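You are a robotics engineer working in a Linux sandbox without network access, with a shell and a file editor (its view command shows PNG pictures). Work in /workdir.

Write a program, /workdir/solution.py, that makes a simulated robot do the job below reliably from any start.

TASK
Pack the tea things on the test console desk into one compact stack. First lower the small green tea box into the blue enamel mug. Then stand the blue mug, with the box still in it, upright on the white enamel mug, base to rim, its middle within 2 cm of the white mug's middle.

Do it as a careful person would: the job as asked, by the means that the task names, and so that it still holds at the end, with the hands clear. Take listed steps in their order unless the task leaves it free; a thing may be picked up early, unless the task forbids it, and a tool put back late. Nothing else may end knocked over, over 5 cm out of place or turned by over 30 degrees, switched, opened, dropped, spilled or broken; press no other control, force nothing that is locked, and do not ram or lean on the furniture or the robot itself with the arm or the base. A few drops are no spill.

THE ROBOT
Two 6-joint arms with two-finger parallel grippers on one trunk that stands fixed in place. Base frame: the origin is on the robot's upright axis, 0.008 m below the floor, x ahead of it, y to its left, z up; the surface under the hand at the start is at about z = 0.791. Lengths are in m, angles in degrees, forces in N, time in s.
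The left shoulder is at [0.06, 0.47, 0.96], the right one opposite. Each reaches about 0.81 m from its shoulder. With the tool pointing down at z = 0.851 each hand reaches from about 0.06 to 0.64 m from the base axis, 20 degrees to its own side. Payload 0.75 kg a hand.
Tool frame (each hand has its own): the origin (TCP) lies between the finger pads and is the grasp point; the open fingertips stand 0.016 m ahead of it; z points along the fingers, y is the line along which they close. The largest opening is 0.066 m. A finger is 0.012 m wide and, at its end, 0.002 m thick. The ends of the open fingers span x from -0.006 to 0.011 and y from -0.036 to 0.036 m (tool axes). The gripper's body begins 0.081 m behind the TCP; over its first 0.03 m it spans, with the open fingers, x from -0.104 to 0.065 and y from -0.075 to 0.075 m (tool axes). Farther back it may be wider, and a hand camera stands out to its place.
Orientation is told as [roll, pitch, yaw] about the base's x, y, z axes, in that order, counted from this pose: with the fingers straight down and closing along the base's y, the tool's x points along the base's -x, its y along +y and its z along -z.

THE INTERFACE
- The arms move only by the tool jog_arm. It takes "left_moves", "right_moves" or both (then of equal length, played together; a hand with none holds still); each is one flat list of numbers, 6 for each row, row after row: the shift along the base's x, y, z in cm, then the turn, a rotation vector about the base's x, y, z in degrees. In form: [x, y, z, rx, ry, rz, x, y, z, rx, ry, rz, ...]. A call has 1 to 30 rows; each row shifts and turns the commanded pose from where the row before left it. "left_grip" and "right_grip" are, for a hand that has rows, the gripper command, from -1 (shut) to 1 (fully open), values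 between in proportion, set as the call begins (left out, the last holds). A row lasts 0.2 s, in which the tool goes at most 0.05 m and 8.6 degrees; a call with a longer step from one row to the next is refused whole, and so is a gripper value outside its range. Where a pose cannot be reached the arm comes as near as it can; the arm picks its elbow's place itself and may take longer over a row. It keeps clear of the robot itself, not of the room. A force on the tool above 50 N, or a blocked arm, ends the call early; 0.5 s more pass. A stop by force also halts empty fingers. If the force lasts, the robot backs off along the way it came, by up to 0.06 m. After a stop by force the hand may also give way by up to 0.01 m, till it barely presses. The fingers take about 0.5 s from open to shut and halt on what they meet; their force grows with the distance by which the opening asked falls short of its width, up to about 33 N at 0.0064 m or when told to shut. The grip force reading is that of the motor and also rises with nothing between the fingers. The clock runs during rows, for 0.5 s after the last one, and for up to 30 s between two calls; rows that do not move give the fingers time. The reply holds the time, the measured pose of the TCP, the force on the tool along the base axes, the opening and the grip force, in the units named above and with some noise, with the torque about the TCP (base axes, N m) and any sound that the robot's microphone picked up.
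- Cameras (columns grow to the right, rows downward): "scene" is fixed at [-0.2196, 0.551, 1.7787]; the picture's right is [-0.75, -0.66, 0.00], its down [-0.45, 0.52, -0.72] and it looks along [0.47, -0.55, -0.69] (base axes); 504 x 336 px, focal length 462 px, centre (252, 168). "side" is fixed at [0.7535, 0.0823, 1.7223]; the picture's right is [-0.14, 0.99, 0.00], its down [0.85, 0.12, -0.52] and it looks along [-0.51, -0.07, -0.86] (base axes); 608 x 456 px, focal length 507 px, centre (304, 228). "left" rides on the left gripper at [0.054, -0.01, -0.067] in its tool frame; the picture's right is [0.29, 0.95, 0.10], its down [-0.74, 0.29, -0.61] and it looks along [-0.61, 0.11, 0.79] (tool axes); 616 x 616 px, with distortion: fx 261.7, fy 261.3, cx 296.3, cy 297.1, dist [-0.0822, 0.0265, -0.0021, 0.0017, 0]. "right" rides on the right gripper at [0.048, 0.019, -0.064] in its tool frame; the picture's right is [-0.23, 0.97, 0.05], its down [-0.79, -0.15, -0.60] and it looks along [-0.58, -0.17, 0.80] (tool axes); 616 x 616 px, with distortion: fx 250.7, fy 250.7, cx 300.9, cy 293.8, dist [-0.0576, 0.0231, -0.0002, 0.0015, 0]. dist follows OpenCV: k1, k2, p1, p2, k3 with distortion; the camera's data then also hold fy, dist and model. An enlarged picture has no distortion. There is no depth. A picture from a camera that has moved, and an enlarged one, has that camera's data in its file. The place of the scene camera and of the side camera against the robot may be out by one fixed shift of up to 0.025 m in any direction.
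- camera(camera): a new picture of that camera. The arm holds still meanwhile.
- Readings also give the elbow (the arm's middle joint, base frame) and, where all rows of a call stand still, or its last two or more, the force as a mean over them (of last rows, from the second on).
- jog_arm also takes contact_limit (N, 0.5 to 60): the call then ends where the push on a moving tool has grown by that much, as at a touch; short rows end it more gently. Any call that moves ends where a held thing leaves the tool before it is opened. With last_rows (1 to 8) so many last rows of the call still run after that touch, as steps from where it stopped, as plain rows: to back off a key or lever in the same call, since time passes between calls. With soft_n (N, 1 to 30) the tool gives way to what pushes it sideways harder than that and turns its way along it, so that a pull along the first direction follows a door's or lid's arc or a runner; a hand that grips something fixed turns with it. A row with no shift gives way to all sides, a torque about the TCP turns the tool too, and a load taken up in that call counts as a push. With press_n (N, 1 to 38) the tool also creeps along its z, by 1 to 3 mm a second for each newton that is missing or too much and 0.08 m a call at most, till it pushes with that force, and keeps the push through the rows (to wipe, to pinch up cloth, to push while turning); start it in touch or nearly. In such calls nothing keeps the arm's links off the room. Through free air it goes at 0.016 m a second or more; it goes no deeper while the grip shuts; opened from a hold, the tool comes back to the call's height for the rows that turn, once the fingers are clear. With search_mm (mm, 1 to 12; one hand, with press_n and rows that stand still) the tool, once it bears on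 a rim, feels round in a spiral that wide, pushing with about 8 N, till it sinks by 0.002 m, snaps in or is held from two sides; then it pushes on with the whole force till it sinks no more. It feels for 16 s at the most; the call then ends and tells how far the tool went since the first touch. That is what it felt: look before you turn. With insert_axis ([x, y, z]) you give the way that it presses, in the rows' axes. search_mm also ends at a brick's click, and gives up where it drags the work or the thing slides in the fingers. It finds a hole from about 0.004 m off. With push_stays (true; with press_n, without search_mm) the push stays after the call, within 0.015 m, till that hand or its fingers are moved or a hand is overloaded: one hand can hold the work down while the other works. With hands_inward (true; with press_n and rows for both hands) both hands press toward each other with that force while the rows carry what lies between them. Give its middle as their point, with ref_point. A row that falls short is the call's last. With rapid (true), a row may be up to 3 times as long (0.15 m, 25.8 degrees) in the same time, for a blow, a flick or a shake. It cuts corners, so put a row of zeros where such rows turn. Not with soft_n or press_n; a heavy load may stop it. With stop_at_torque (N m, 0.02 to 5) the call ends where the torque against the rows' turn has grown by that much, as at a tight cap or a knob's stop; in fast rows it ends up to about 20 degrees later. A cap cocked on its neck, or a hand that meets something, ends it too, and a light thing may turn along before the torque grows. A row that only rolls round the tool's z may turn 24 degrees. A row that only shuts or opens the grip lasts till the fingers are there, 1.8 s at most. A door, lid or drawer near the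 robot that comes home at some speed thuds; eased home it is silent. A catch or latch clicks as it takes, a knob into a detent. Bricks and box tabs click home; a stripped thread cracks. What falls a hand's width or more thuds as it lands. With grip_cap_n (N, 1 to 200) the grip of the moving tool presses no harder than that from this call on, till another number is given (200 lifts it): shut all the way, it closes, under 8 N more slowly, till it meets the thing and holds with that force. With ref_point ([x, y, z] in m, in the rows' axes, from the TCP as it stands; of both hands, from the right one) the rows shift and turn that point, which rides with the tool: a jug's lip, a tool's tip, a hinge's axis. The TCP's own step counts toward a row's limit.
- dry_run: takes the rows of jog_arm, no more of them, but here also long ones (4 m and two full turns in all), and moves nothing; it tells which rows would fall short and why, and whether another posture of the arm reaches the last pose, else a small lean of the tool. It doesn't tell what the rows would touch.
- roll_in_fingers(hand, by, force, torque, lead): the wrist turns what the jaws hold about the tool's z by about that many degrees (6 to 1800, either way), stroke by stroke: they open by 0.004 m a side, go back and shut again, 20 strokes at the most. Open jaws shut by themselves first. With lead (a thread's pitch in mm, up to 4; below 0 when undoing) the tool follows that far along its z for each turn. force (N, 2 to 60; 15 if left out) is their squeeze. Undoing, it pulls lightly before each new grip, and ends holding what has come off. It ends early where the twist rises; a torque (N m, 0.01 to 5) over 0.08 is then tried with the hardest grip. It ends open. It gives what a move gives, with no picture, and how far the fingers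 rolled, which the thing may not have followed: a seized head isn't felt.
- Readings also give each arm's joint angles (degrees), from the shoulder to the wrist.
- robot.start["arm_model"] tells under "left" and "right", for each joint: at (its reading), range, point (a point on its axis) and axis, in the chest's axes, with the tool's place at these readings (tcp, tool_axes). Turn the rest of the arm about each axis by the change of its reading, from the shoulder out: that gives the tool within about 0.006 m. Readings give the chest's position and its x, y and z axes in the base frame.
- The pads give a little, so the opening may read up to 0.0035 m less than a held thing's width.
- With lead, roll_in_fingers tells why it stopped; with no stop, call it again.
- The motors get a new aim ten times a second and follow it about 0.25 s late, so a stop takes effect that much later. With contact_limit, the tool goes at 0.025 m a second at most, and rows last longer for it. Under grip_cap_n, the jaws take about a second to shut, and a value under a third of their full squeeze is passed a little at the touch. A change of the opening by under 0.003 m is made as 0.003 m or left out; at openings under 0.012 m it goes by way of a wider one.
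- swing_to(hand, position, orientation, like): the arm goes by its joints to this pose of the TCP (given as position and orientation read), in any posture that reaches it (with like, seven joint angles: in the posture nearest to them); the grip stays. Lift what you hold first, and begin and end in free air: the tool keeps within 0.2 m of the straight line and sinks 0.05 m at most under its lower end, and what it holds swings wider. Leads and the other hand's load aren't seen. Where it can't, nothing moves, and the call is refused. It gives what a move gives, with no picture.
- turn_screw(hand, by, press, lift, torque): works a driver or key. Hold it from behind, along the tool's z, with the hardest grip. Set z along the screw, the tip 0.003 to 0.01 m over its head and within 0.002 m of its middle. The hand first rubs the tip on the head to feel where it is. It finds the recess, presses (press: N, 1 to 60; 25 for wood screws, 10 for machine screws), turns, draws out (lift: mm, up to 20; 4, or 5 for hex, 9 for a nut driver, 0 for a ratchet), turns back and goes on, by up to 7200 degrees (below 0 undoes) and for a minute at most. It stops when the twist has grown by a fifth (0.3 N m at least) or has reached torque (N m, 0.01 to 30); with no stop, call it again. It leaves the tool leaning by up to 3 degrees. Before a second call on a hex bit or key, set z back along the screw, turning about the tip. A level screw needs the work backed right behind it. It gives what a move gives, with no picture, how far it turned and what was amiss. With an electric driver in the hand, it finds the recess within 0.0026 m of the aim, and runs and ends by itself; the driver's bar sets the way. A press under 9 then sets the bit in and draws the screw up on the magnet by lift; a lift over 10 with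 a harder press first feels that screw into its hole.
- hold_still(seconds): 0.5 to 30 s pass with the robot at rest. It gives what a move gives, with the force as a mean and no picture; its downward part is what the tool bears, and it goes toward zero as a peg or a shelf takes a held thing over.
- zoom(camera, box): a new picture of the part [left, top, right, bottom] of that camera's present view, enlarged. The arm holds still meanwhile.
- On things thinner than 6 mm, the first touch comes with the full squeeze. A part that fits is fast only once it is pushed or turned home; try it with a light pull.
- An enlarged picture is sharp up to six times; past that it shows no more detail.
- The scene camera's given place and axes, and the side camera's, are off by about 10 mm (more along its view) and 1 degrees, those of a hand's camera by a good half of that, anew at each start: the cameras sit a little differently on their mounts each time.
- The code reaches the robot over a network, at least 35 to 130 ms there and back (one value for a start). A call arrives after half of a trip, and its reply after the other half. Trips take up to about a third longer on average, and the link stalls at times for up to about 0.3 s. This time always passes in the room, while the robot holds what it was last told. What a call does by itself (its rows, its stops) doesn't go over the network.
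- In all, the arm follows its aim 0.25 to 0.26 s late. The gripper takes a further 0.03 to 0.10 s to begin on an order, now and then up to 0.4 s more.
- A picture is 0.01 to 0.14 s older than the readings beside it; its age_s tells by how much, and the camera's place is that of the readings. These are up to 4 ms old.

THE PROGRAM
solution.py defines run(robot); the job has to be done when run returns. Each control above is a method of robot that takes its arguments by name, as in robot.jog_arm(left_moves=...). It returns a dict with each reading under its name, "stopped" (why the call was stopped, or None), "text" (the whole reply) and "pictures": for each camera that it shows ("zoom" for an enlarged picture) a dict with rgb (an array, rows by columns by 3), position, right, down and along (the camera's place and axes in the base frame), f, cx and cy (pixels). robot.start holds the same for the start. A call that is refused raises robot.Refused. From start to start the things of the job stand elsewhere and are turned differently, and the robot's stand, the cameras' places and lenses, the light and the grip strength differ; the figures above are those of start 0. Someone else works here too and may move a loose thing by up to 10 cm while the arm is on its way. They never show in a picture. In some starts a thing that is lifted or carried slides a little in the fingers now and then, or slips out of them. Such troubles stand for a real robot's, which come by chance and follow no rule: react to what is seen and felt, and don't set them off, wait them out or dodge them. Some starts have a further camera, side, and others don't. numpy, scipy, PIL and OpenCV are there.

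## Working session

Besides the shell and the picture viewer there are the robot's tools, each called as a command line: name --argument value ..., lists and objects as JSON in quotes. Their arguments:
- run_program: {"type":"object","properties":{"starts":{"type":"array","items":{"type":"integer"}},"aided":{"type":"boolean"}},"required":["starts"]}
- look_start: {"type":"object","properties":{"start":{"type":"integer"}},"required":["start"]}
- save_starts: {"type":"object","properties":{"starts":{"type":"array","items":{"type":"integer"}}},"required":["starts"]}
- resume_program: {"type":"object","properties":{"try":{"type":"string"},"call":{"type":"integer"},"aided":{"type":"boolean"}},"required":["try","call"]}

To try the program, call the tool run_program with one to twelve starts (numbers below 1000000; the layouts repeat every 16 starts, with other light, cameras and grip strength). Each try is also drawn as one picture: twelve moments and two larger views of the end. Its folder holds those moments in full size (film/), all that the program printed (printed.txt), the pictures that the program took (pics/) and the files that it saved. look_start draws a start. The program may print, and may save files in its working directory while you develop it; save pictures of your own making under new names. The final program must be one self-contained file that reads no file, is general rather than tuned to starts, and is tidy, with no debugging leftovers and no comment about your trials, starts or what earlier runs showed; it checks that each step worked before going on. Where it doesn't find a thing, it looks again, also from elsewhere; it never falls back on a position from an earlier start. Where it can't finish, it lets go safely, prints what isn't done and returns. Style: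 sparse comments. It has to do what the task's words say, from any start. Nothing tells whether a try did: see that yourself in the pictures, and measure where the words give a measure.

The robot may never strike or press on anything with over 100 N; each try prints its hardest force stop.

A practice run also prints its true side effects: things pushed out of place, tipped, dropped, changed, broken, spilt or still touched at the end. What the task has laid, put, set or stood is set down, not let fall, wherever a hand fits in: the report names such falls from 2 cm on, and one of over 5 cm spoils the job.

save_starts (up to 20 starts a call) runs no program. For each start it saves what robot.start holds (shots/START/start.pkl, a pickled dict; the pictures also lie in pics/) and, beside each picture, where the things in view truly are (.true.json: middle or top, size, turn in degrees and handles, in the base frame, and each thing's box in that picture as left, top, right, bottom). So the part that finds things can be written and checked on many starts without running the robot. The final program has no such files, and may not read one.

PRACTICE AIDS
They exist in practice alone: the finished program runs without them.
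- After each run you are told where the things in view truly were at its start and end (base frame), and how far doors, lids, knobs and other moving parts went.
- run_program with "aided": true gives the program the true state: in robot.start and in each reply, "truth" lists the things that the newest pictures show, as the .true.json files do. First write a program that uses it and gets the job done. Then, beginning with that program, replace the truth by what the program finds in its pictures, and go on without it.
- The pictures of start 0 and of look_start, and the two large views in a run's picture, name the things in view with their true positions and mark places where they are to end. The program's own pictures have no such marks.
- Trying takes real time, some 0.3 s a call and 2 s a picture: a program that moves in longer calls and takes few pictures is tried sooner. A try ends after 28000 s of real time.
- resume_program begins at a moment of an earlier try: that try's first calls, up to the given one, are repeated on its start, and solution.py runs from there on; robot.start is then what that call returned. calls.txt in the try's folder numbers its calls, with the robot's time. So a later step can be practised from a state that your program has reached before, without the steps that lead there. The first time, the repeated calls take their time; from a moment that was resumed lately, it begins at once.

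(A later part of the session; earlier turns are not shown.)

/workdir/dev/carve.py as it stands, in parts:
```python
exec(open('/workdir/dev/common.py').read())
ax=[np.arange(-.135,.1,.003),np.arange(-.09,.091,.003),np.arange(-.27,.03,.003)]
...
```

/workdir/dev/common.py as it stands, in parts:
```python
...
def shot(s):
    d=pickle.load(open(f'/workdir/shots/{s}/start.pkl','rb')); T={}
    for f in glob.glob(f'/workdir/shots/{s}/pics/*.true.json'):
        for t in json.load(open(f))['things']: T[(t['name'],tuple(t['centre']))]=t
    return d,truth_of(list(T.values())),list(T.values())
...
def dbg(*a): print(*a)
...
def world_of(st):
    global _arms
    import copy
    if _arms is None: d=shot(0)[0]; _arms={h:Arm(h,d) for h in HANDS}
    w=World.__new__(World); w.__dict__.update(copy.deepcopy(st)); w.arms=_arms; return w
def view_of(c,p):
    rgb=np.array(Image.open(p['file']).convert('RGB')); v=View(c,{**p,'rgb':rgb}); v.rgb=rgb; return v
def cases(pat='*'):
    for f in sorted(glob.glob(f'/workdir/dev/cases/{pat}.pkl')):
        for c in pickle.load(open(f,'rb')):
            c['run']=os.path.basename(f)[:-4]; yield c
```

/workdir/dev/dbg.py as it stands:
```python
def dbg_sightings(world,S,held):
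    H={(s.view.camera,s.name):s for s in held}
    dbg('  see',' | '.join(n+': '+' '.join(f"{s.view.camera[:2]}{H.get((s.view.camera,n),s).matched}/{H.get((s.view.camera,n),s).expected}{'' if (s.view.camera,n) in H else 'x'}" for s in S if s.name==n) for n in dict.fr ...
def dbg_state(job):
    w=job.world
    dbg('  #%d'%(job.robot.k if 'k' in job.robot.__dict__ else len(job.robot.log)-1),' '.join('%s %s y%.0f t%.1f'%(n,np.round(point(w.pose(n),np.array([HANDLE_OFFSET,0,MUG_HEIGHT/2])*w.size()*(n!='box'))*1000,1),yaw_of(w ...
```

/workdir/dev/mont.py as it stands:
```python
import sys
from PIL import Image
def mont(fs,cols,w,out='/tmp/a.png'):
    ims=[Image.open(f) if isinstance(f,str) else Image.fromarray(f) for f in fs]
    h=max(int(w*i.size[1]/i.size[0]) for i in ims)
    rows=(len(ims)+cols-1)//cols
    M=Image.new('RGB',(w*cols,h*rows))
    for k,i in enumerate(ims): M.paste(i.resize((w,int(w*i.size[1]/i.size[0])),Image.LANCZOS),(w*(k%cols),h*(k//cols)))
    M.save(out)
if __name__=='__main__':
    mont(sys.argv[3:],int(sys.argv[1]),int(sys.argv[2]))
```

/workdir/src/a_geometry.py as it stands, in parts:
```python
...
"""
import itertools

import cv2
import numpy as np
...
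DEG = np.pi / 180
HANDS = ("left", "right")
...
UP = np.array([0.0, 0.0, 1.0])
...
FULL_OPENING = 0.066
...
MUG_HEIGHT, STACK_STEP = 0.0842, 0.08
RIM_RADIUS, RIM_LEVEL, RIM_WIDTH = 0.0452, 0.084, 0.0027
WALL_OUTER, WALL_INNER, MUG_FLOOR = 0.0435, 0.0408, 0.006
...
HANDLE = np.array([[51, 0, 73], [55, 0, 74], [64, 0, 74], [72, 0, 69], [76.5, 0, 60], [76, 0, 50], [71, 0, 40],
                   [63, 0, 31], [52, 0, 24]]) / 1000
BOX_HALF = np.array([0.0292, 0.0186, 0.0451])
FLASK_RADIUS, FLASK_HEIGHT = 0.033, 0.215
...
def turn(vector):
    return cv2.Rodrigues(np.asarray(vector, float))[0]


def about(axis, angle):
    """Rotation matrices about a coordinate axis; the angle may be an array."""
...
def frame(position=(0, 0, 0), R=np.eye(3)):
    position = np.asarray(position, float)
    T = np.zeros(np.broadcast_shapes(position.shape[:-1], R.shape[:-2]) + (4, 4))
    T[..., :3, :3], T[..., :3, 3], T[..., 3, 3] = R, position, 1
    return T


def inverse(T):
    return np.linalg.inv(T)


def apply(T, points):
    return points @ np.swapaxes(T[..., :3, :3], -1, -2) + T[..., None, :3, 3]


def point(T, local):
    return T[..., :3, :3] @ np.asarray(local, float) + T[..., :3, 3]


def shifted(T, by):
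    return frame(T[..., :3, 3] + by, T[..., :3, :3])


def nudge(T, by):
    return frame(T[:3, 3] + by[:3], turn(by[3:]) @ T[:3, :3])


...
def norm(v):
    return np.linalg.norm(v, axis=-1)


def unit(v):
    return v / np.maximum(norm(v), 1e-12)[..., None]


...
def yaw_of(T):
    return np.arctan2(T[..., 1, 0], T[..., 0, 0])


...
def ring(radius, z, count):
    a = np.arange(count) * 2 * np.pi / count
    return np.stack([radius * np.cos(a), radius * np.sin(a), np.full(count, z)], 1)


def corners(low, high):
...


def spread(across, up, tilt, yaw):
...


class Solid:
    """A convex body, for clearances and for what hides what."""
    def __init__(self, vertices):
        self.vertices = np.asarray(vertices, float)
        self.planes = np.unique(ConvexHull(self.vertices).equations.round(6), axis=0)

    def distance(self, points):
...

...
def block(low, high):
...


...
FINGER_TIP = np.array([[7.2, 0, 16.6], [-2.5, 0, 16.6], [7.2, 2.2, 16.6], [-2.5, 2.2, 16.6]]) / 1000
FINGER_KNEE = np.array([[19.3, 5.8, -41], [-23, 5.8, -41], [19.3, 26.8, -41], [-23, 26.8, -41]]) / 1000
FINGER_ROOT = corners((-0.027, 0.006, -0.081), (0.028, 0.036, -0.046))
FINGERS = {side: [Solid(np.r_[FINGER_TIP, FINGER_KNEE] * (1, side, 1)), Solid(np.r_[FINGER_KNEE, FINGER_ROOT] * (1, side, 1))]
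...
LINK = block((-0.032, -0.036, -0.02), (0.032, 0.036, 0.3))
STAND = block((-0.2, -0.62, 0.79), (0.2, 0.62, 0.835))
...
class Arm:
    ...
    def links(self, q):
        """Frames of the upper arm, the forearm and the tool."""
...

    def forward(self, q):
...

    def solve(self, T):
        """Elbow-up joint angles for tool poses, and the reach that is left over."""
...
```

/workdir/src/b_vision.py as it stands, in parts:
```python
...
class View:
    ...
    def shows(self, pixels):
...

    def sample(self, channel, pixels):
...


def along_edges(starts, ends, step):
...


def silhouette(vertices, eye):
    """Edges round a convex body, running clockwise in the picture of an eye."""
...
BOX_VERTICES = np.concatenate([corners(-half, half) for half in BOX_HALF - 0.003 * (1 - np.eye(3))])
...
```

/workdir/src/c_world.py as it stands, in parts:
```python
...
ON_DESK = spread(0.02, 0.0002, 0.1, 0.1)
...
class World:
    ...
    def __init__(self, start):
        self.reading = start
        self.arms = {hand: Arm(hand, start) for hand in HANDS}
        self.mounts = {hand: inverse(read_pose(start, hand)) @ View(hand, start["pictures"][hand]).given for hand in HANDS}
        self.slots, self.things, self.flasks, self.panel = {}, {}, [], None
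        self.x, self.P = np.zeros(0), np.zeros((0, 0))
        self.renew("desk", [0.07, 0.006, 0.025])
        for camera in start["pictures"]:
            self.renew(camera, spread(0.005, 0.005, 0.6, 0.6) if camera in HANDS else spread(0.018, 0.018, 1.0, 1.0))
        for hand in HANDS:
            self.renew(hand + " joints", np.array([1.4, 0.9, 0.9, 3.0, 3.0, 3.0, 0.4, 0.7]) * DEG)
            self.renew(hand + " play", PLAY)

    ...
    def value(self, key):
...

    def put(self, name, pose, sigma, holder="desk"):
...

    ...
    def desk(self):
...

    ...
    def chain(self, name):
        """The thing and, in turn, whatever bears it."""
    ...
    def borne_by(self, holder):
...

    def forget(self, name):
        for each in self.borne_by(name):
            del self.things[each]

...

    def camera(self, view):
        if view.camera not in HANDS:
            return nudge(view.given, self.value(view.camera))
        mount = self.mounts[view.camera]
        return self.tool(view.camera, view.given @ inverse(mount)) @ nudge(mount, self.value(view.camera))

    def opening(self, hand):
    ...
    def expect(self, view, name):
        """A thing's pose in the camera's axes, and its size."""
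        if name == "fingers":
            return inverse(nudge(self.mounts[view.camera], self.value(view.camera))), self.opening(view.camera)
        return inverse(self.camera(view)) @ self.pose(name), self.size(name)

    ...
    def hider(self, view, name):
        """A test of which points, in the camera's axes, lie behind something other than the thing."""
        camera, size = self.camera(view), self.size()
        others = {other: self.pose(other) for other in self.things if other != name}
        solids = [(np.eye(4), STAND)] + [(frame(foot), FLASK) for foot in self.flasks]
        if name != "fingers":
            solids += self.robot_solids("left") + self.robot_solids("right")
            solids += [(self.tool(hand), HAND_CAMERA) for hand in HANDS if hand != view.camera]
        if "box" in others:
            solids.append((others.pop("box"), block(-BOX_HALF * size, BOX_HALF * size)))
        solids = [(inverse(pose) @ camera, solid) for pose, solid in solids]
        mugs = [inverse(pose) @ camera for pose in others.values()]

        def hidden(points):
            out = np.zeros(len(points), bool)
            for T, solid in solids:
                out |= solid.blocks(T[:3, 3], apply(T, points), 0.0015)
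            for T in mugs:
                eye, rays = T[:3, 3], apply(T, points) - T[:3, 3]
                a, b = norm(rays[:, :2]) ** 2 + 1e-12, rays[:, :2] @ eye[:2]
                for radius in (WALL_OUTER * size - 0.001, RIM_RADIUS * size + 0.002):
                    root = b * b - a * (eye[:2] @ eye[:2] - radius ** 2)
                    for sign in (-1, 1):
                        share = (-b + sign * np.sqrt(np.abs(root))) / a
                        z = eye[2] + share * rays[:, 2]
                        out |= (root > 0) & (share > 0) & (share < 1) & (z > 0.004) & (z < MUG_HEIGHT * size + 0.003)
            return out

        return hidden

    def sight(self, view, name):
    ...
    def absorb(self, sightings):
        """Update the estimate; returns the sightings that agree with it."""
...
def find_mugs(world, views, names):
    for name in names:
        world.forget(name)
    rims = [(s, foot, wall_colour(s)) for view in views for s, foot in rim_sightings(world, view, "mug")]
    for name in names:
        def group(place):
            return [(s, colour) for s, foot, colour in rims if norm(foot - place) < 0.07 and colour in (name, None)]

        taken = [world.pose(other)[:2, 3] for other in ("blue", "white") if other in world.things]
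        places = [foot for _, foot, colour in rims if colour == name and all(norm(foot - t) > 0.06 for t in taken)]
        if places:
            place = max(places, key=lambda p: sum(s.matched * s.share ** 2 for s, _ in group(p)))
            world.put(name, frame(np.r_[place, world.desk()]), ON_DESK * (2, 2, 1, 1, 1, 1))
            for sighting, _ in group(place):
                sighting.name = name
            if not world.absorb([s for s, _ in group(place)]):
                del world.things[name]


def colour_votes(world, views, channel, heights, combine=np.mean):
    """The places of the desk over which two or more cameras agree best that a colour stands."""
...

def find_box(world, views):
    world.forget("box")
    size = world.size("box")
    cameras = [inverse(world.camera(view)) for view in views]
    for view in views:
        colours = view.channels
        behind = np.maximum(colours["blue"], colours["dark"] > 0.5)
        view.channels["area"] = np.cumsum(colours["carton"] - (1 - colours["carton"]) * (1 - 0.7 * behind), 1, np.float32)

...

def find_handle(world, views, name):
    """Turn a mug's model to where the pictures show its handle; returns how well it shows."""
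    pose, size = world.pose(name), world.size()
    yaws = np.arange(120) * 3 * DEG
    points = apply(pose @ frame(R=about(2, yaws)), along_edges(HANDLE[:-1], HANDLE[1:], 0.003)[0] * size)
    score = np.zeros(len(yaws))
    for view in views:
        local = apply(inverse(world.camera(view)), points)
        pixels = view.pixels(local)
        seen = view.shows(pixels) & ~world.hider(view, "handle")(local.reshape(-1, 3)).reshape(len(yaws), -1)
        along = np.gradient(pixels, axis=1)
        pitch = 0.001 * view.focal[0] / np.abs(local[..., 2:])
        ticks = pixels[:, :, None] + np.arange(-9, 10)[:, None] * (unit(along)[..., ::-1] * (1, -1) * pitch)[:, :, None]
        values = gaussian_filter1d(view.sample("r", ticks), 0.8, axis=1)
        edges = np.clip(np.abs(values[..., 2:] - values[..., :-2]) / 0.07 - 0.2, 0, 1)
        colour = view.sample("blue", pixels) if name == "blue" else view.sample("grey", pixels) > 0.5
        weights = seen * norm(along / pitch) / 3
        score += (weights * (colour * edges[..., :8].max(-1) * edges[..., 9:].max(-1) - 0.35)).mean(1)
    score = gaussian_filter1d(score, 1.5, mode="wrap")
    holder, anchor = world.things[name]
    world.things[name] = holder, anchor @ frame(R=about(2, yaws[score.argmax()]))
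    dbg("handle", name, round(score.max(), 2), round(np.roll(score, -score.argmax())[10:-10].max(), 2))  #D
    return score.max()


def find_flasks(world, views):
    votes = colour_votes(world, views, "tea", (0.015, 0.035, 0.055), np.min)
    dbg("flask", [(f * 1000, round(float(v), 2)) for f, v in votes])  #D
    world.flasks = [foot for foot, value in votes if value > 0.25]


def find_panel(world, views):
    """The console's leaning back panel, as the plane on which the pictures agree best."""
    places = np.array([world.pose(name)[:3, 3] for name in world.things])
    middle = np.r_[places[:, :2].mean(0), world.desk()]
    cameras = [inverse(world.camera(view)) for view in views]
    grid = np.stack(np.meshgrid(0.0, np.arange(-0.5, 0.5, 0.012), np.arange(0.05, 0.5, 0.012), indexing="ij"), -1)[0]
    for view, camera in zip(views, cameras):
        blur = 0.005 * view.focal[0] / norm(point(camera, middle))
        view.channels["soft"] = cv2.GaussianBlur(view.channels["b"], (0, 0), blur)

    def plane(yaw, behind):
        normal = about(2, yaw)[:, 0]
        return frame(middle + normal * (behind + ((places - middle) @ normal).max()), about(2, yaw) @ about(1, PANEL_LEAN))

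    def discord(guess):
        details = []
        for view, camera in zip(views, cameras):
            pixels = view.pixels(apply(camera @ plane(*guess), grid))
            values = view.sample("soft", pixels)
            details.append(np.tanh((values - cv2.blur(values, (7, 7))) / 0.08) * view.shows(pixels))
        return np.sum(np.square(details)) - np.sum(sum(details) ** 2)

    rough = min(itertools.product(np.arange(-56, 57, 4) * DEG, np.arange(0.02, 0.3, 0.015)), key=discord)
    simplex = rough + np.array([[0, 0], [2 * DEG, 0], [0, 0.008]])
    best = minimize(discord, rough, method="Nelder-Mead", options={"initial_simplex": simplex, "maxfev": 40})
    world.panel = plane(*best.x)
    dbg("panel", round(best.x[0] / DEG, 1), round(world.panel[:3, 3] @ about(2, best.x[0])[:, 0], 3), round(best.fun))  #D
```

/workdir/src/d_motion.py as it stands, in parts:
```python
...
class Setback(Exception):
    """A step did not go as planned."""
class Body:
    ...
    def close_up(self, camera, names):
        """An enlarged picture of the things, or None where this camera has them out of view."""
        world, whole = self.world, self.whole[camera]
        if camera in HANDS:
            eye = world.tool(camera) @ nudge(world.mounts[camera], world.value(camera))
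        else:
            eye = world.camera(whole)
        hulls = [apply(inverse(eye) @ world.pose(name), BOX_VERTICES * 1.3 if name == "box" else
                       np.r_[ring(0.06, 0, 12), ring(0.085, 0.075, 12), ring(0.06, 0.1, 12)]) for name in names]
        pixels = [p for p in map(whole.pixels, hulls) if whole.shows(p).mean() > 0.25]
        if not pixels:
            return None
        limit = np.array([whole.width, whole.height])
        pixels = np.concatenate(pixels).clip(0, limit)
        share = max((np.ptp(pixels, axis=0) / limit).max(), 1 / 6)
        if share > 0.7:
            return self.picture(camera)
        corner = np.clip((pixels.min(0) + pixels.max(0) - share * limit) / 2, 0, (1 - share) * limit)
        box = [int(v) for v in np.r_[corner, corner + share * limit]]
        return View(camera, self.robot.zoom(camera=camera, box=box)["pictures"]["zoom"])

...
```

View /tmp/a.png

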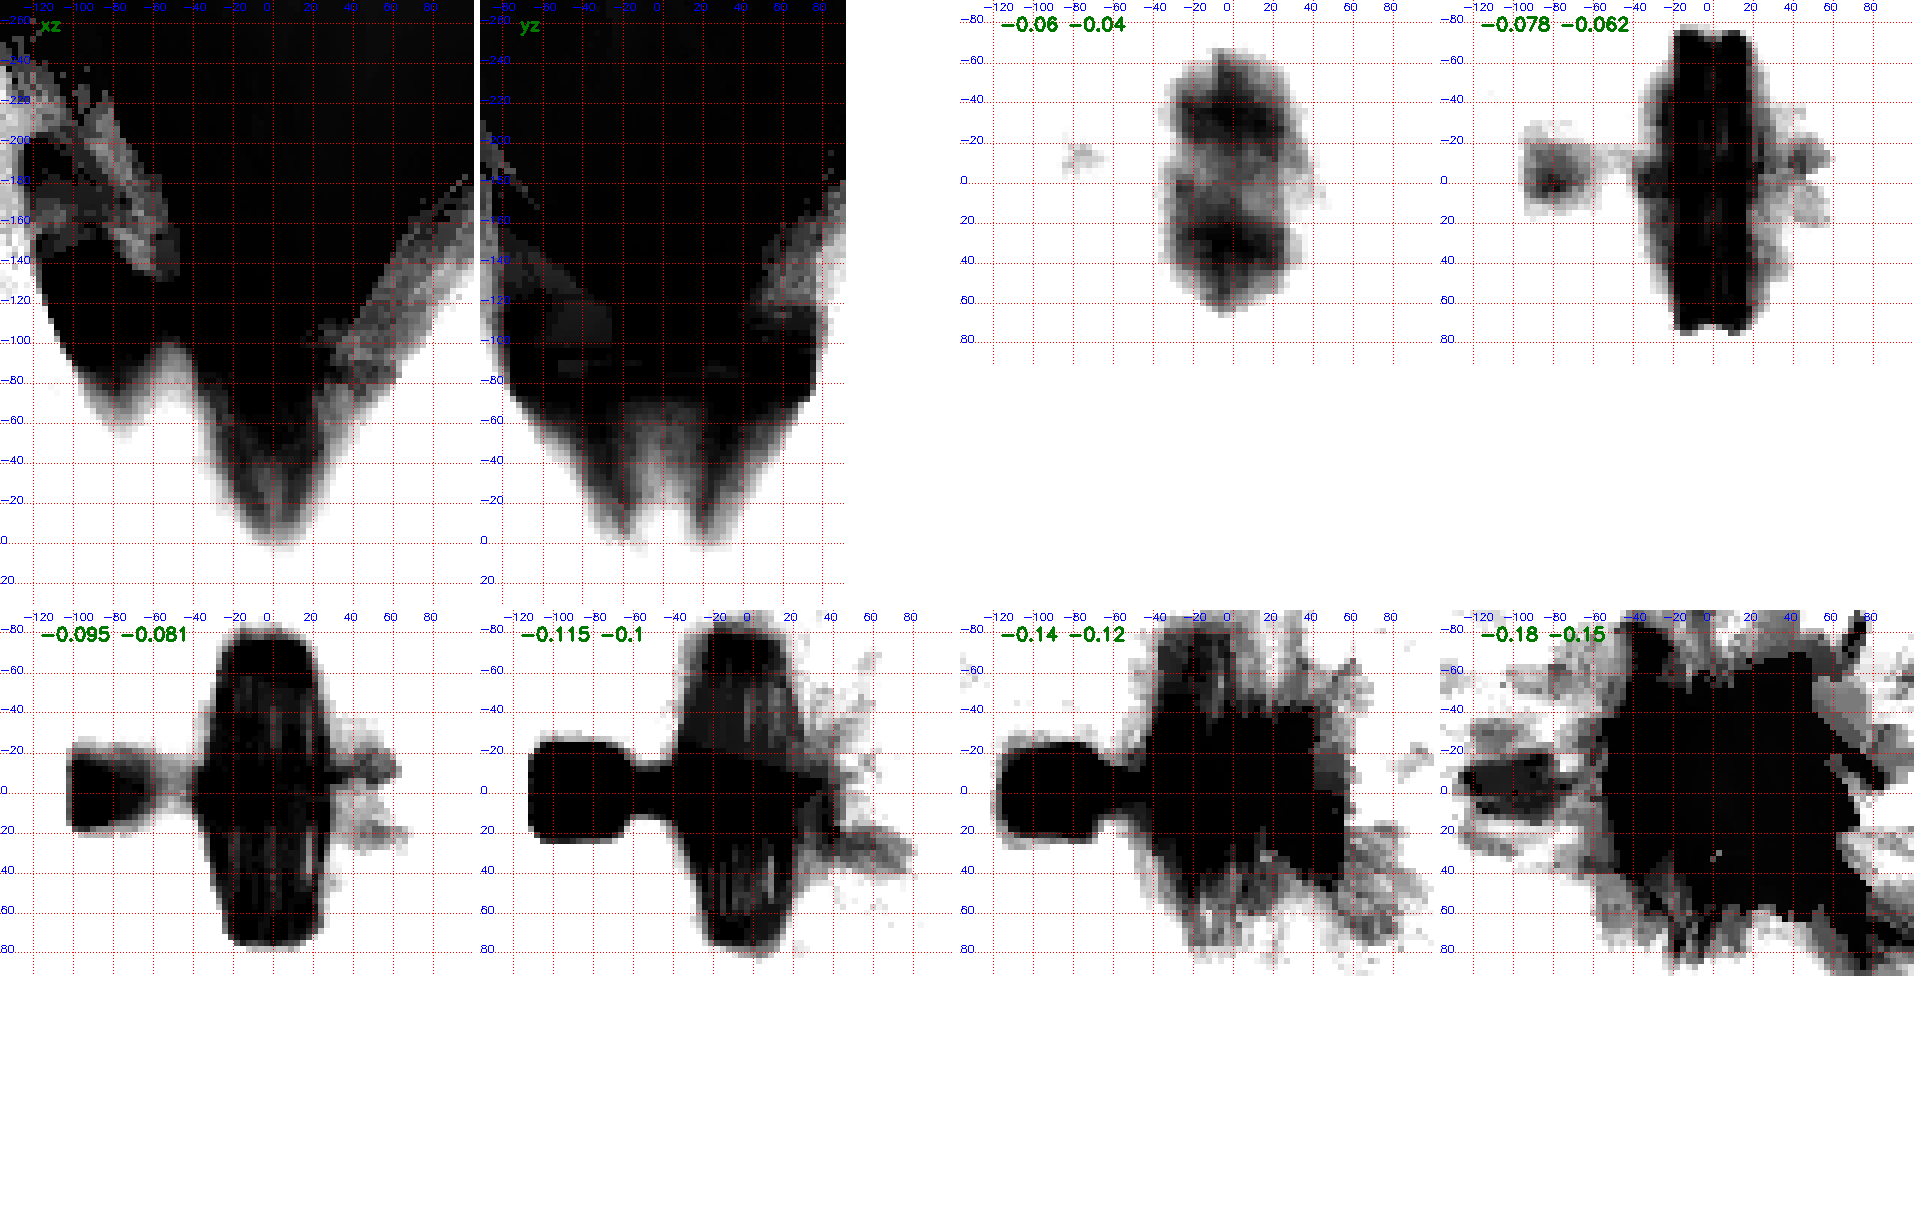

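```bash
cd /workdir && python3 - <<'EOF'
p='src/a_geometry.py'; s=open(p).read()
s=s.replace('''        self.vertices = np.asarray(vertices, float)
        self.planes = np.unique(ConvexHull(self.vertices).equations.round(6), axis=0)
''','''        self.hull = ConvexHull(vertices)
        self.planes = np.unique(self.hull.equations.round(6), axis=0)

    def points(self, step):
        ends = self.hull.points[self.hull.simplices[:, [0, 1, 1, 2, 2, 0]]].reshape(-1, 2, 3)
        return np.unique(np.concatenate([np.linspace(a, b, int(norm(b - a) / step) + 2) for a, b in ends]).round(5), axis=0)
''')
old=s[s.index("FINGER_ROOT ="):s.index("LINK =")]
new='''FINGER_ROOT = corners((-0.027, 0.006, -0.076), (0.028, 0.036, -0.05))
FINGERS = {side: [Solid(np.r_[FINGER_KNEE, end] * (1, side, 1)) for end in (FINGER_TIP, FINGER_ROOT)] for side in (-1, 1)}
BRACKET = np.array([[-102, 24, -81], [-119, 24, -125], [-75, 24, -145], [-60, 24, -97], [-30, 14, -100], [-30, 14, -135]]) / 1000
PALM = [Solid(np.r_[corners((-0.021, -0.076, -0.095), (0.021, 0.076, -0.074)),
                    corners((-0.035, -0.012, -0.095), (0.035, 0.012, -0.074))]),
        Solid(np.r_[BRACKET, BRACKET * (1, -1, 1)]),
        block((-0.034, -0.034, -0.225), (0.034, 0.034, -0.095))]
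HAND_CAMERA = block((-0.012, -0.012, -0.024), (0.012, 0.012, 0.002))
'''
s=s.replace(old,new)
open(p,'w').write(s)

p='src/c_world.py'; s=open(p).read()
s=s.replace('''    def camera(self, view):
        if view.camera not in HANDS:
            return nudge(view.given, self.value(view.camera))
        mount = self.mounts[view.camera]
        return self.tool(view.camera, view.given @ inverse(mount)) @ nudge(mount, self.value(view.camera))
''','''    def mount(self, hand):
        return nudge(self.mounts[hand], self.value(hand))

    def camera(self, view):
        if view.camera not in HANDS:
            return nudge(view.given, self.value(view.camera))
        return self.tool(view.camera, view.given @ inverse(self.mounts[view.camera])) @ self.mount(view.camera)
''')
s=s.replace("inverse(nudge(self.mounts[view.camera], self.value(view.camera)))","inverse(self.mount(view.camera))")
s=s.replace("(self.tool(hand), HAND_CAMERA)","(self.tool(hand) @ self.mount(hand), HAND_CAMERA)")
old=s[s.index("def find_box"):s.index("def find_handle")]
new='''class Blob:
    """Lays a convex body over a colour in several pictures at once."""

    def __init__(self, world, views, vertices, worth):
        self.vertices, self.cameras = vertices, [(view, inverse(world.camera(view))) for view in views]
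        for view in views:
            view.channels["area"] = np.cumsum(worth(view.channels), 1, np.float32)

    def uncovered(self, pose):
        total = 0
        for view, camera in self.cameras:
            T = camera @ pose
            pixels = view.pixels(apply(T, along_edges(*silhouette(self.vertices, inverse(T)[:3, 3]), 0.003)[0]))
            pixels = pixels.clip(0, (view.width - 1, view.height - 1))
            rise = (np.roll(pixels[:, 1], -1) - np.roll(pixels[:, 1], 1)) / 2
            total -= view.sample("area", pixels) @ rise * abs(T[2, 3]) ** 3 / norm(T[:3, 3]) / view.focal[0] ** 2
        return 1e4 * total

    def improve(self, pose, axes):
        basis = np.diag([0.008] * 3 + [12 * DEG] * 3)[axes]
        best = minimize(lambda d: self.uncovered(nudge(pose, d @ basis)), np.zeros(len(axes)), method="Nelder-Mead",
                        options={"initial_simplex": np.eye(len(axes) + 1)[:, 1:], "xatol": 0.1, "fatol": 0.2})
        return nudge(pose, best.x @ basis)


def find_box(world, views):
    def worth(colours):
        may_hide = np.maximum(colours["blue"], colours["dark"] > 0.5)
        return colours["carton"] - (1 - colours["carton"]) * (1 - 0.7 * may_hide)

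    size = world.size("box")
    blob = Blob(world, views, BOX_VERTICES * size, worth)
    for foot, votes in colour_votes(world, views, "green", (0.012, 0.03, 0.05, 0.07)):
        if votes < 0.08:
            break
        if "blue" in world.things and norm((foot - world.pose("blue")[:3, 3])[:2]) < WALL_INNER:
            foot = point(world.pose("blue"), MUG_FLOOR * UP)
        poses = []
        for face in (np.eye(3), about(0, np.pi / 2), about(1, np.pi / 2)):
            centre = foot + np.abs(face[2]) @ BOX_HALF * size * UP
            turned = sorted(frame(centre, about(2, np.arange(8) * np.pi / 8) @ face), key=blob.uncovered)
            poses += [blob.improve(pose, [0, 1, 5]) for pose in turned[:2]]
        for sigma in (spread(0.004, 0.001, 0.3, 5), spread(0.004, 0.004, 5, 5)):
            world.put("box", min(poses, key=blob.uncovered), sigma)
            sightings = [world.sight(view, "box") for view in views]
            if sum(s.matched for s in sightings if s.good) > 0.6 * sum(s.expected for s in sightings) and world.absorb(sightings):
                return
            poses = [blob.improve(pose, list(range(6))) for pose in poses]
        world.forget("box")


'''
s=s.replace(old,new)
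old=s[s.index("def find_flasks"):s.index("def find_panel")]
new='''def find_flasks(world, views):
    """Glass hardly shows, so a flask is found by the tea in it."""
    votes = colour_votes(world, views, "tea", (0.015, 0.035, 0.055), np.min)
    tea = np.r_[ring(0.028, 0.005, 16), ring(0.028, 0.075, 16)] * world.size()
    blob = Blob(world, views, tea, lambda colours: colours["tea"] - 0.2)
    world.flasks = [blob.improve(frame(foot), [0, 1])[:3, 3] for foot, value in votes if value > max(0.25, 0.55 * votes[0][1])]
    dbg("flask", np.array(world.flasks) * 1000, [round(float(v), 2) for f, v in votes])  #D


'''
s=s.replace(old,new)
s=s.replace("np.arange(-56, 57, 4) * DEG, np.arange(0.02, 0.3, 0.015)","np.arange(-68, 69, 4) * DEG, np.arange(0.02, 0.3, 0.015)")
s=s.replace('''    for name in names:
        world.forget(name)
    rims''','''    rims''')
open(p,'w').write(s)
p='src/d_motion.py'; s=open(p).read()
s=s.replace('''        if camera in HANDS:
            eye = world.tool(camera) @ nudge(world.mounts[camera], world.value(camera))
        else:
            eye = world.camera(whole)
''','''        eye = world.tool(camera) @ world.mount(camera) if camera in HANDS else world.camera(whole)
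''')
open(p,'w').write(s)
EOF
cat > src/e_plan.py <<'EOF'
# ---------------------------------------------------------------- planning

CLUTTER_HEIGHT = 0.03
PAD = np.array([0.002, 0.0, 0.009])
BOX_DEPTH, RIM_DEPTH = 0.024, 0.018
ROOM = {"box": 0.022, "blue": 0.013}
RELEASE = 0.01
RISE = {"box": MUG_HEIGHT + 0.02, "blue": 0.042}
HOVER = 0.05

PALM_POINTS = np.concatenate([solid.points(step) for solid, step in zip(PALM, (0.045, 0.05, 0.07))])
FOREARM_POINTS = LINK.points(0.1)
MUG_POINTS = np.r_[ring(WALL_OUTER, 0, 10), ring(RIM_RADIUS, MUG_HEIGHT, 10), HANDLE[2::2]]

# tool: the tool in the thing's axes before it shuts; held: the thing in the tool's axes after it.
Grasp = namedtuple("Grasp", "tool held width cost")
Plan = namedtuple("Plan", "cost hand grasp goal")


def finger_points(opening, count=5):
    finger = np.linspace(FINGER_TIP, FINGER_KNEE, count).reshape(-1, 3) + (0, opening / 2, 0)
    return np.r_[finger, finger * (1, -1, 1)]


def arm_points(world, hand, tools, extra=np.zeros((0, 3))):
    """Points on the hand's body and the forearm, and extra ones that ride with the tool."""
    arm = world.arms[hand]
    local = np.r_[PALM_POINTS, apply(world.mount(hand), HAND_CAMERA.hull.points), extra]
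    return np.concatenate([apply(tools, local), apply(arm.links(arm.solve(tools)[0])[1], FOREARM_POINTS)], -2)


def thing_points(world, name):
    return (corners(-BOX_HALF, BOX_HALF) if name == "box" else MUG_POINTS) * world.size(name)


def box_distance(world, points):
    pose = world.pose("box")
    return (np.abs((points - pose[:3, 3]) @ pose[:3, :3]) - BOX_HALF * world.size("box")).max(-1)


def clearance(world, points, things, floor=CLUTTER_HEIGHT):
    """Least distance of each set of points from the furniture, the flask and the named things."""
    size = world.size()

    def upright(foot, radius, height):
        return np.maximum(norm(points[..., :2] - foot[:2]) - radius * size, points[..., 2] - foot[2] - height * size)

    gaps = [points[..., 2] - world.desk() - floor, (world.panel[:3, 3] - points) @ world.panel[:3, 0], STAND.distance(points)]
    gaps += [upright(foot, FLASK_RADIUS, FLASK_HEIGHT) for foot in world.flasks]
    for name in things:
        pose = world.pose(name)
        if name == "box":
            gaps.append(box_distance(world, points))
        else:
            gaps += [upright(pose[:3, 3], RIM_RADIUS, MUG_HEIGHT), upright(point(pose, (0.064 * size, 0, 0)), 0.017, 0.078)]
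    return np.min(gaps, axis=(0, -1))


def barrier(value, easy, hard):
    """A cost that begins where a value falls under `easy` and forbids going under `hard`."""
    return np.where(value < hard, np.inf, np.maximum((easy - value) / (easy - hard), 0) ** 2)


def backed_off(tool, rise):
    way = UP - tool[..., :3, 2]
    return shifted(tool, rise * way / way[..., 2:])


def posture_cost(world, hand, tools, things):
    # Near full stretch the joints' friction reads as a force large enough to stop the arm.
    arm = world.arms[hand]
    q, spare = arm.solve(tools)
    slack = np.minimum(q - arm.limits[:, 0], arm.limits[:, 1] - q).min(-1)
    cost = 14 * barrier(spare, 0.07, 0.01) + 3 * barrier(slack, 25 * DEG, 8 * DEG) + 2 * barrier(q[..., 4], 35 * DEG, 12 * DEG)
    cost += 4 * barrier(-tools[..., 2, 2], 1.05, 0.5)
    able = np.isfinite(cost)
    points = arm_points(world, hand, tools[able])
    cost[able] += 14 * barrier(clearance(world, points, things, 0.015), 0.03, 0.002)
    cost[able] += 3 * barrier(points[..., 2].min(-1) - world.desk(), 0.12, 0.015)
    return cost


def pick_costs(world, hand, name, grasps):
    tools = world.pose(name) @ np.array([grasp.tool for grasp in grasps])
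    cost = np.maximum(*(posture_cost(world, hand, backed_off(tools, rise), world.things) for rise in (0, HOVER)))
    fingers = apply(tools, np.array([finger_points(min(grasp.width + ROOM[name], FULL_OPENING)) for grasp in grasps]))
    cost += 6 * barrier(clearance(world, fingers, world.apart_from(name), -0.01), 0.015, -0.002)
    return cost + [grasp.cost for grasp in grasps]


def place_costs(world, hand, name, helds, goals):
    """Cost of each way of holding a thing (rows) at each goal (columns)."""
    tools = goals @ inverse(np.array(helds))[:, None]
    return np.maximum(*(posture_cost(world, hand, shifted(tools, rise * UP), world.apart_from(name)) for rise in (0, RISE[name])))


def plan_transfer(world, name, grasps, goals, goal_costs):
    plans = []
    for hand in HANDS:
        pick = pick_costs(world, hand, name, grasps)
        for k in np.argsort(pick)[:120]:
            costs = pick[k] + place_costs(world, hand, name, [grasps[k].held], goals)[0] + goal_costs
            plans.append(Plan(costs.min(), hand, grasps[k], goals[costs.argmin()]))
    return min(plans, key=lambda plan: plan.cost)


def pinch(contact, closing, pitch):
    """The tool pose with the pads at a point, closing along a line and leaning about it."""
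    across = unit(np.cross(closing, -UP))
    R = np.stack([across, closing, np.cross(across, closing)], 1) @ about(1, pitch)
    return frame(contact - R @ PAD, R)


def release_height(world, held, width):
    """How far over the mug's floor the box is when the fingers can go no deeper past the rim."""
    size = world.size()
    fingers = apply(inverse(held), finger_points(width + RELEASE, 20)) / size + (MUG_FLOOR + BOX_HALF[2]) * UP
    return size * (MUG_HEIGHT - fingers[norm(fingers[:, :2]) > RIM_RADIUS - 0.002, 2].min(initial=1))


def box_grasps(world):
    """Grasps near the box's upper end, or near either end if it lies; some are a little askew."""
    pose, half, grasps = world.pose("box"), BOX_HALF * world.size("box"), []
    ends = [end for end in (pose, pose @ frame(R=about(0, np.pi))) if end[2, 2] > -0.3]
    for end, axis, sign, pitch in itertools.product(ends, (0, 1), (1, -1), np.arange(-56, 57, 7) * DEG):
        if abs(end[2, axis]) > 0.5:
            continue
        depth = BOX_DEPTH * np.cos(pitch) * (1 if axis == 1 else 0.75)
        tool = pinch(point(end, (half[2] - depth) * UP), sign * end[:3, axis], pitch)
        held, width = inverse(tool) @ end, 2 * half[axis]
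        cost = 6 * (axis == 0) + 4 * barrier(-release_height(world, held, width), 0, -0.014)
        for roll, twist in itertools.product((0, -6, 6, -13, 13), (0, -10, 10, -20, 20)) if axis == 1 else [(0, 0)]:
            askew = frame(PAD, about(0, roll * DEG) @ turn(tool[2, :3] * twist * DEG)) @ frame(-PAD)
            grasps.append(Grasp(inverse(pose) @ tool @ askew, held, width, cost + 0.04 * roll ** 2 + 0.015 * twist ** 2))
    return grasps


def rim_pinch(size, sign, pitch):
    """The tool, in a mug's axes, shut as far as the curved wall lets it; and its opening then."""
    tool = pinch((MUG_HEIGHT * size - RIM_DEPTH * np.cos(pitch) ** 2) * UP, np.array([sign, 0.0, 0.0]), pitch)
    edges = np.linspace(FINGER_TIP[:2], FINGER_KNEE[:2], 20)
    face = apply(tool, np.linspace(edges[:, 0], edges[:, 1], 5).reshape(-1, 3))
    face = face[face[:, 2] < MUG_HEIGHT * size]
    shifts = np.linspace(-0.02, 0.02, 41)
    along, toe = face[:, 1] + shifts[:, None], np.abs(face[:, 0])
    inner = (np.sqrt(np.maximum((WALL_INNER * size) ** 2 - along ** 2, 0)) + toe).min(1)
    outer = (np.sqrt(np.maximum((WALL_OUTER * size) ** 2 - along ** 2, 0)) - toe).max(1)
    k = (outer - inner).argmin()
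    return shifted(tool, ((inner[k] + outer[k]) / 2, shifts[k], 0)), outer[k] - inner[k]


def rim_grasps(world, angles):
    """Grasps of the blue mug's wall, at these angles from its handle."""
    pinches = [rim_pinch(world.size(), sign, pitch) for sign in (1, -1) for pitch in np.arange(-45, 46, 9) * DEG]
    grasps = []
    for angle, (tool, width) in itertools.product(angles, pinches):
        tool = frame(R=about(2, angle)) @ tool
        to_handle = norm(apply(tool, finger_points(width + ROOM["blue"], 8))[:, None] - HANDLE * world.size()).min()
        grasps.append(Grasp(tool, inverse(tool), width, 3 * barrier(to_handle, 0.035, 0.014) + 300 * width))
    return grasps


def rim_grasps_beside_box(world):
    blue, grasps = world.pose("blue"), []
    for grasp in rim_grasps(world, yaw_of(inverse(blue) @ world.pose("box")) + np.array([78, 90, 102, -78, -90, -102]) * DEG):
        room = box_distance(world, apply(blue @ grasp.tool, finger_points(grasp.width + ROOM["blue"], 12))).min()
        grasps.append(grasp._replace(cost=grasp.cost + 8 * barrier(room, 0.004, -0.02)))
    return grasps


def stack_goals(world):
    """Poses of the blue mug on the white one; with the handles in line, so are the mugs' middles."""
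    turns = np.arange(-48, 49, 12) * DEG
    return world.pose("white") @ frame(STACK_STEP * world.size() * UP, about(2, turns)), 4 * turns ** 2


def stacking_costs(world, grasps, starts):
    """Cost of stacking the blue mug with each grasp (rows) from each pose (columns)."""
    helds, (goals, goal_costs) = [grasp.held for grasp in grasps], stack_goals(world)
    costs = [place_costs(world, hand, "blue", helds, starts)
             + (place_costs(world, hand, "blue", helds, goals) + goal_costs).min(1, keepdims=True) for hand in HANDS]
    return np.min(costs, axis=0) + [[grasp.cost] for grasp in grasps]


def box_goals(world):
    """Poses of the box in the blue mug, rated by how well the mug can be taken beside it afterwards."""
    blue, angles = world.pose("blue"), np.arange(24) * 15 * DEG
    later = stacking_costs(world, rim_grasps(world, angles + np.pi / 2), blue[None]).reshape(2, 12, -1).min((0, 2))
    centre = (MUG_FLOOR * world.size() + BOX_HALF[2] * world.size("box")) * UP
    return blue @ frame(centre, about(2, angles)), np.tile(later.clip(None, 14), 2)


def relay_goals(world, views, grasps):
    """Bare places of the desk on the way to the white mug, where the blue one can be taken anew."""
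    blue, white = world.pose("blue")[:3, 3], world.pose("white")[:3, 3]
    spots = [blue] + [spot for spot in np.linspace(blue, white, 7)[1:5] if is_bare(world, views, spot)]
    goals = [frame(spot, about(2, np.arange(12) * 30 * DEG)) for spot in spots]
    later = np.concatenate([stacking_costs(world, grasps, each).min(0) for each in goals])
    goals = np.concatenate(goals)
    return goals, later + 5 * barrier(clearance(world, apply(goals, thing_points(world, "blue")), ["white"], -1), 0.04, 0.012)


def plan_route(world, hand, goal):
    """Tool poses along the clearest of some arched ways to a goal; a load stays level on it."""
    arm, start, load = world.arms[hand], world.tool(hand), world.borne_by(hand)
    first, last = arm.solve(np.array([start, goal]))[0]
    count = int(np.clip(12 + 40 * norm(goal[:3, 3] - start[:3, 3]) + 4 * np.abs(last - first).max(), 12, 27))
    share = np.linspace(0, 1, count)[:, None]
    progress = share * share * (3 - 2 * share)
    R = arm.forward(first + progress * (last - first))[:, :3, :3]
    if load:
        ups = unit(start[2, :3] + progress * (goal[2, :3] - start[2, :3]))
        R = np.array([turn(np.cross(each @ up, UP)) @ each for each, up in zip(R, ups)])
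    straight = start[:3, 3] + progress * (goal[:3, 3] - start[:3, 3])
    sideways = unit(np.cross(UP, goal[:3, 3] - start[:3, 3]))
    riding = [apply(inverse(start) @ world.pose(name), thing_points(world, name)) for name in load]
    riding = np.concatenate(riding + [finger_points(world.opening(hand))])

    def cost(route):
        q, spare = arm.solve(route)
        if np.abs(np.diff(q, axis=0)).max() > 45 * DEG or spare.min() < min(0.02, spare[0], spare[-1]) - 0.003:
            return np.inf
        clear = clearance(world, arm_points(world, hand, route, riding), world.apart_from(hand))
        if (q < arm.limits[:, 0]).any() or (q > arm.limits[:, 1]).any() or clear.min() < min(0.008, clear[0], clear[-1]) - 0.002:
            return np.inf
        length = norm(np.diff(route[:, :3, 3], axis=0)).sum()
        return length + 2500 * np.mean((0.045 - clear).clip(0) ** 2 + (0.045 - spare).clip(0) ** 2)

    routes = [frame(straight + np.sin(np.pi * share) * (up * UP + side * sideways - back * world.panel[:3, 0]), R)
              for up in (0, 0.03, 0.06, 0.1, 0.15, 0.22) for side in (0, -0.04, 0.04, -0.1, 0.1) for back in (0, 0.04, 0.1)]
    best = min(routes, key=cost)
    if not np.isfinite(cost(best)):
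        raise Setback("no clear way was found")
    dbg("route", hand, clearance(world, arm_points(world, hand, best, riding), world.apart_from(hand))[::2].round(3) * 1000)  #D
    return best


EOF
python3 - <<'EOF'
p='/workdir/src/a_geometry.py'; s=open(p).read()
s=s.replace("import itertools\n","import itertools\nfrom collections import namedtuple\n")
open(p,'w').write(s)
p='/workdir/src/c_world.py'; s=open(p).read()
s=s.replace('''    def forget(self''','''    def apart_from(self, holder):
        return [name for name in self.things if holder not in self.chain(name)]

    def forget(self''')
s=s.replace('''def find_flasks''','''def is_bare(world, views, spot):
    """Whether the desk shows plain, with room for a mug, round a spot."""
    patch, plain = spot + np.concatenate([ring(radius, 0, 24) for radius in (0.015, 0.035, 0.055)]), []
    for view in views:
        local = apply(inverse(world.camera(view)), patch)
        pixels = view.pixels(local)
        seen = view.shows(pixels) & ~world.hider(view, "desk")(local)
        marked = np.max([view.sample(channel, pixels) for channel in ("dark", "carton", "blue", "tea")], axis=0) > 0.6
        plain.append(seen * (1 - 2 * marked))
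    votes = np.sum(plain, axis=0)
    return (votes > 0).mean() > 0.8 and (votes < 0).mean() < 0.02


def find_flasks''')
open(p,'w').write(s)
EOF
cat > dev/plansim.py <<'EOF'
exec(open('/workdir/dev/common.py').read())
def tilt(T): return round(np.arccos(-T[2,2])/DEG)
def surveys(pat='*'):
    last=None
    for c in cases(pat):
        if c['names']==['fingers']: n=0
        n+=1
        if n==4: yield c['run'],c['after']
def info(w,name,p):
    T=w.pose(name)@p.grasp.tool; G=p.goal@inverse(p.grasp.held); arm=w.arms[p.hand]
    A=np.array([T,backed_off(T,HOVER),G,shifted(G,RISE[name]*UP)])
    return f"{name} {p.cost:.1f} {p.hand[0]} tilt {tilt(T)} gc {p.grasp.cost:.1f} w {p.grasp.width*1000:.1f} sp {(arm.solve(A)[1]*1000).astype(int)} cl {(clearance(w,arm_points(w,p.hand,A),w.apart_from(name))*1000).astype(int)}"
if __name__=='__main__':
  for name,st in surveys(sys.argv[1]):
    w=world_of(st); t=time.time(); s=int(name.split('start')[1])
    log=load(name); views=[view_of(a['camera'],r['pictures'][a['camera']]) for n,a,r in log[:11] if n=='camera']
    d_=dbg; dbg=lambda *a:None; find_flasks(w,views); dbg=d_; T=shot(s%16)[1]
    print(name,'flask err',((np.array(w.flasks)-w.pose('box')[:3,3])-(T['flask']-T['box'][:3,3]))[:,:2].ravel()*1000,[bool(is_bare(w,views,x)) for x in np.linspace(w.pose('blue')[:3,3],w.pose('white')[:3,3],7)[1:5]])
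    p=plan_transfer(w,'box',box_grasps(w),*box_goals(w)); print('  ',info(w,'box',p),round(time.time()-t,1))
    w.put('box',p.goal,ON_DESK,'blue'); g=rim_grasps_beside_box(w)
    p=plan_transfer(w,'blue',g,*stack_goals(w)); print('  ',info(w,'blue',p),round(time.time()-t,1))
    if p.cost>6: p=plan_transfer(w,'blue',g,*relay_goals(w,views,g)); print('   relay',info(w,'blue',p),round(time.time()-t,1))
EOF
python3 dev/plansim.py '*'
```

```text
006_start2 flask err [-2.93 -0.33] [False, False, True, False]Traceback (most recent call last):
  File "/workdir/dev/plansim.py", line 19, in <module>
    p=plan_transfer(w,'box',box_grasps(w),*box_goals(w)); print('  ',info(w,'box',p),round(time.time()-t,1))
                                           ~~~~~~~~~^^^
  File "/workdir/src/e_plan.py", line 188, in box_goals
    later = stacking_costs(world, rim_grasps(world, angles + np.pi / 2), blue[None]).reshape(2, 12, -1).min((0, 2))
            ~~~~~~~~~~~~~~^^^^^^^^^^^^^^^^^^^^^^^^^^^^^^^^^^^^^^^^^^^^^^^^^^^^^^^^^^
  File "/workdir/src/e_plan.py", line 180, in stacking_costs
    costs = [place_costs(world, hand, "blue", helds, starts)
             ~~~~~~~~~~~^^^^^^^^^^^^^^^^^^^^^^^^^^^^^^^^^^^^
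  File "/workdir/src/e_plan.py", line 94, in place_costs
    return np.maximum(*(posture_cost(world, hand, shifted(tools, rise * UP), world.apart_from(name)) for rise in (0, RISE[name])))
           ~~~~~~~~~~^^^^^^^^^^^^^^^^^^^^^^^^^^^^^^^^^^^^^^^^^^^^^^^^^^^^^^^^^^^^^^^^^^^^^^^^^^^^^^^^^^^^^^^^^^^^^^^^^^^^^^^^^^^^^
  File "/workdir/src/e_plan.py", line 94, in <genexpr>
    return np.maximum(*(posture_cost(world, hand, shifted(tools, rise * UP), world.apart_from(name)) for rise in (0, RISE[name])))
                        ~~~~~~~~~~~~^^^^^^^^^^^^^^^^^^^^^^^^^^^^^^^^^^^^^^^^^^^^^^^^^^^^^^^^^^^^^^^^
  File "/workdir/src/e_plan.py", line 78, in posture_cost
    cost[able] += 14 * barrier(clearance(world, points, things, 0.015), 0.03, 0.002)
                               ~~~~~~~~~^^^^^^^^^^^^^^^^^^^^^^^^^^^^^^
  File "/workdir/src/e_plan.py", line 48, in clearance
    gaps = [points[..., 2] - world.desk() - floor, (world.panel[:3, 3] - points) @ world.panel[:3, 0], STAND.distance(points)]
                                                    ~~~~~~~~~~~^^^^^^^
TypeError: 'NoneType' object is not subscriptable
```

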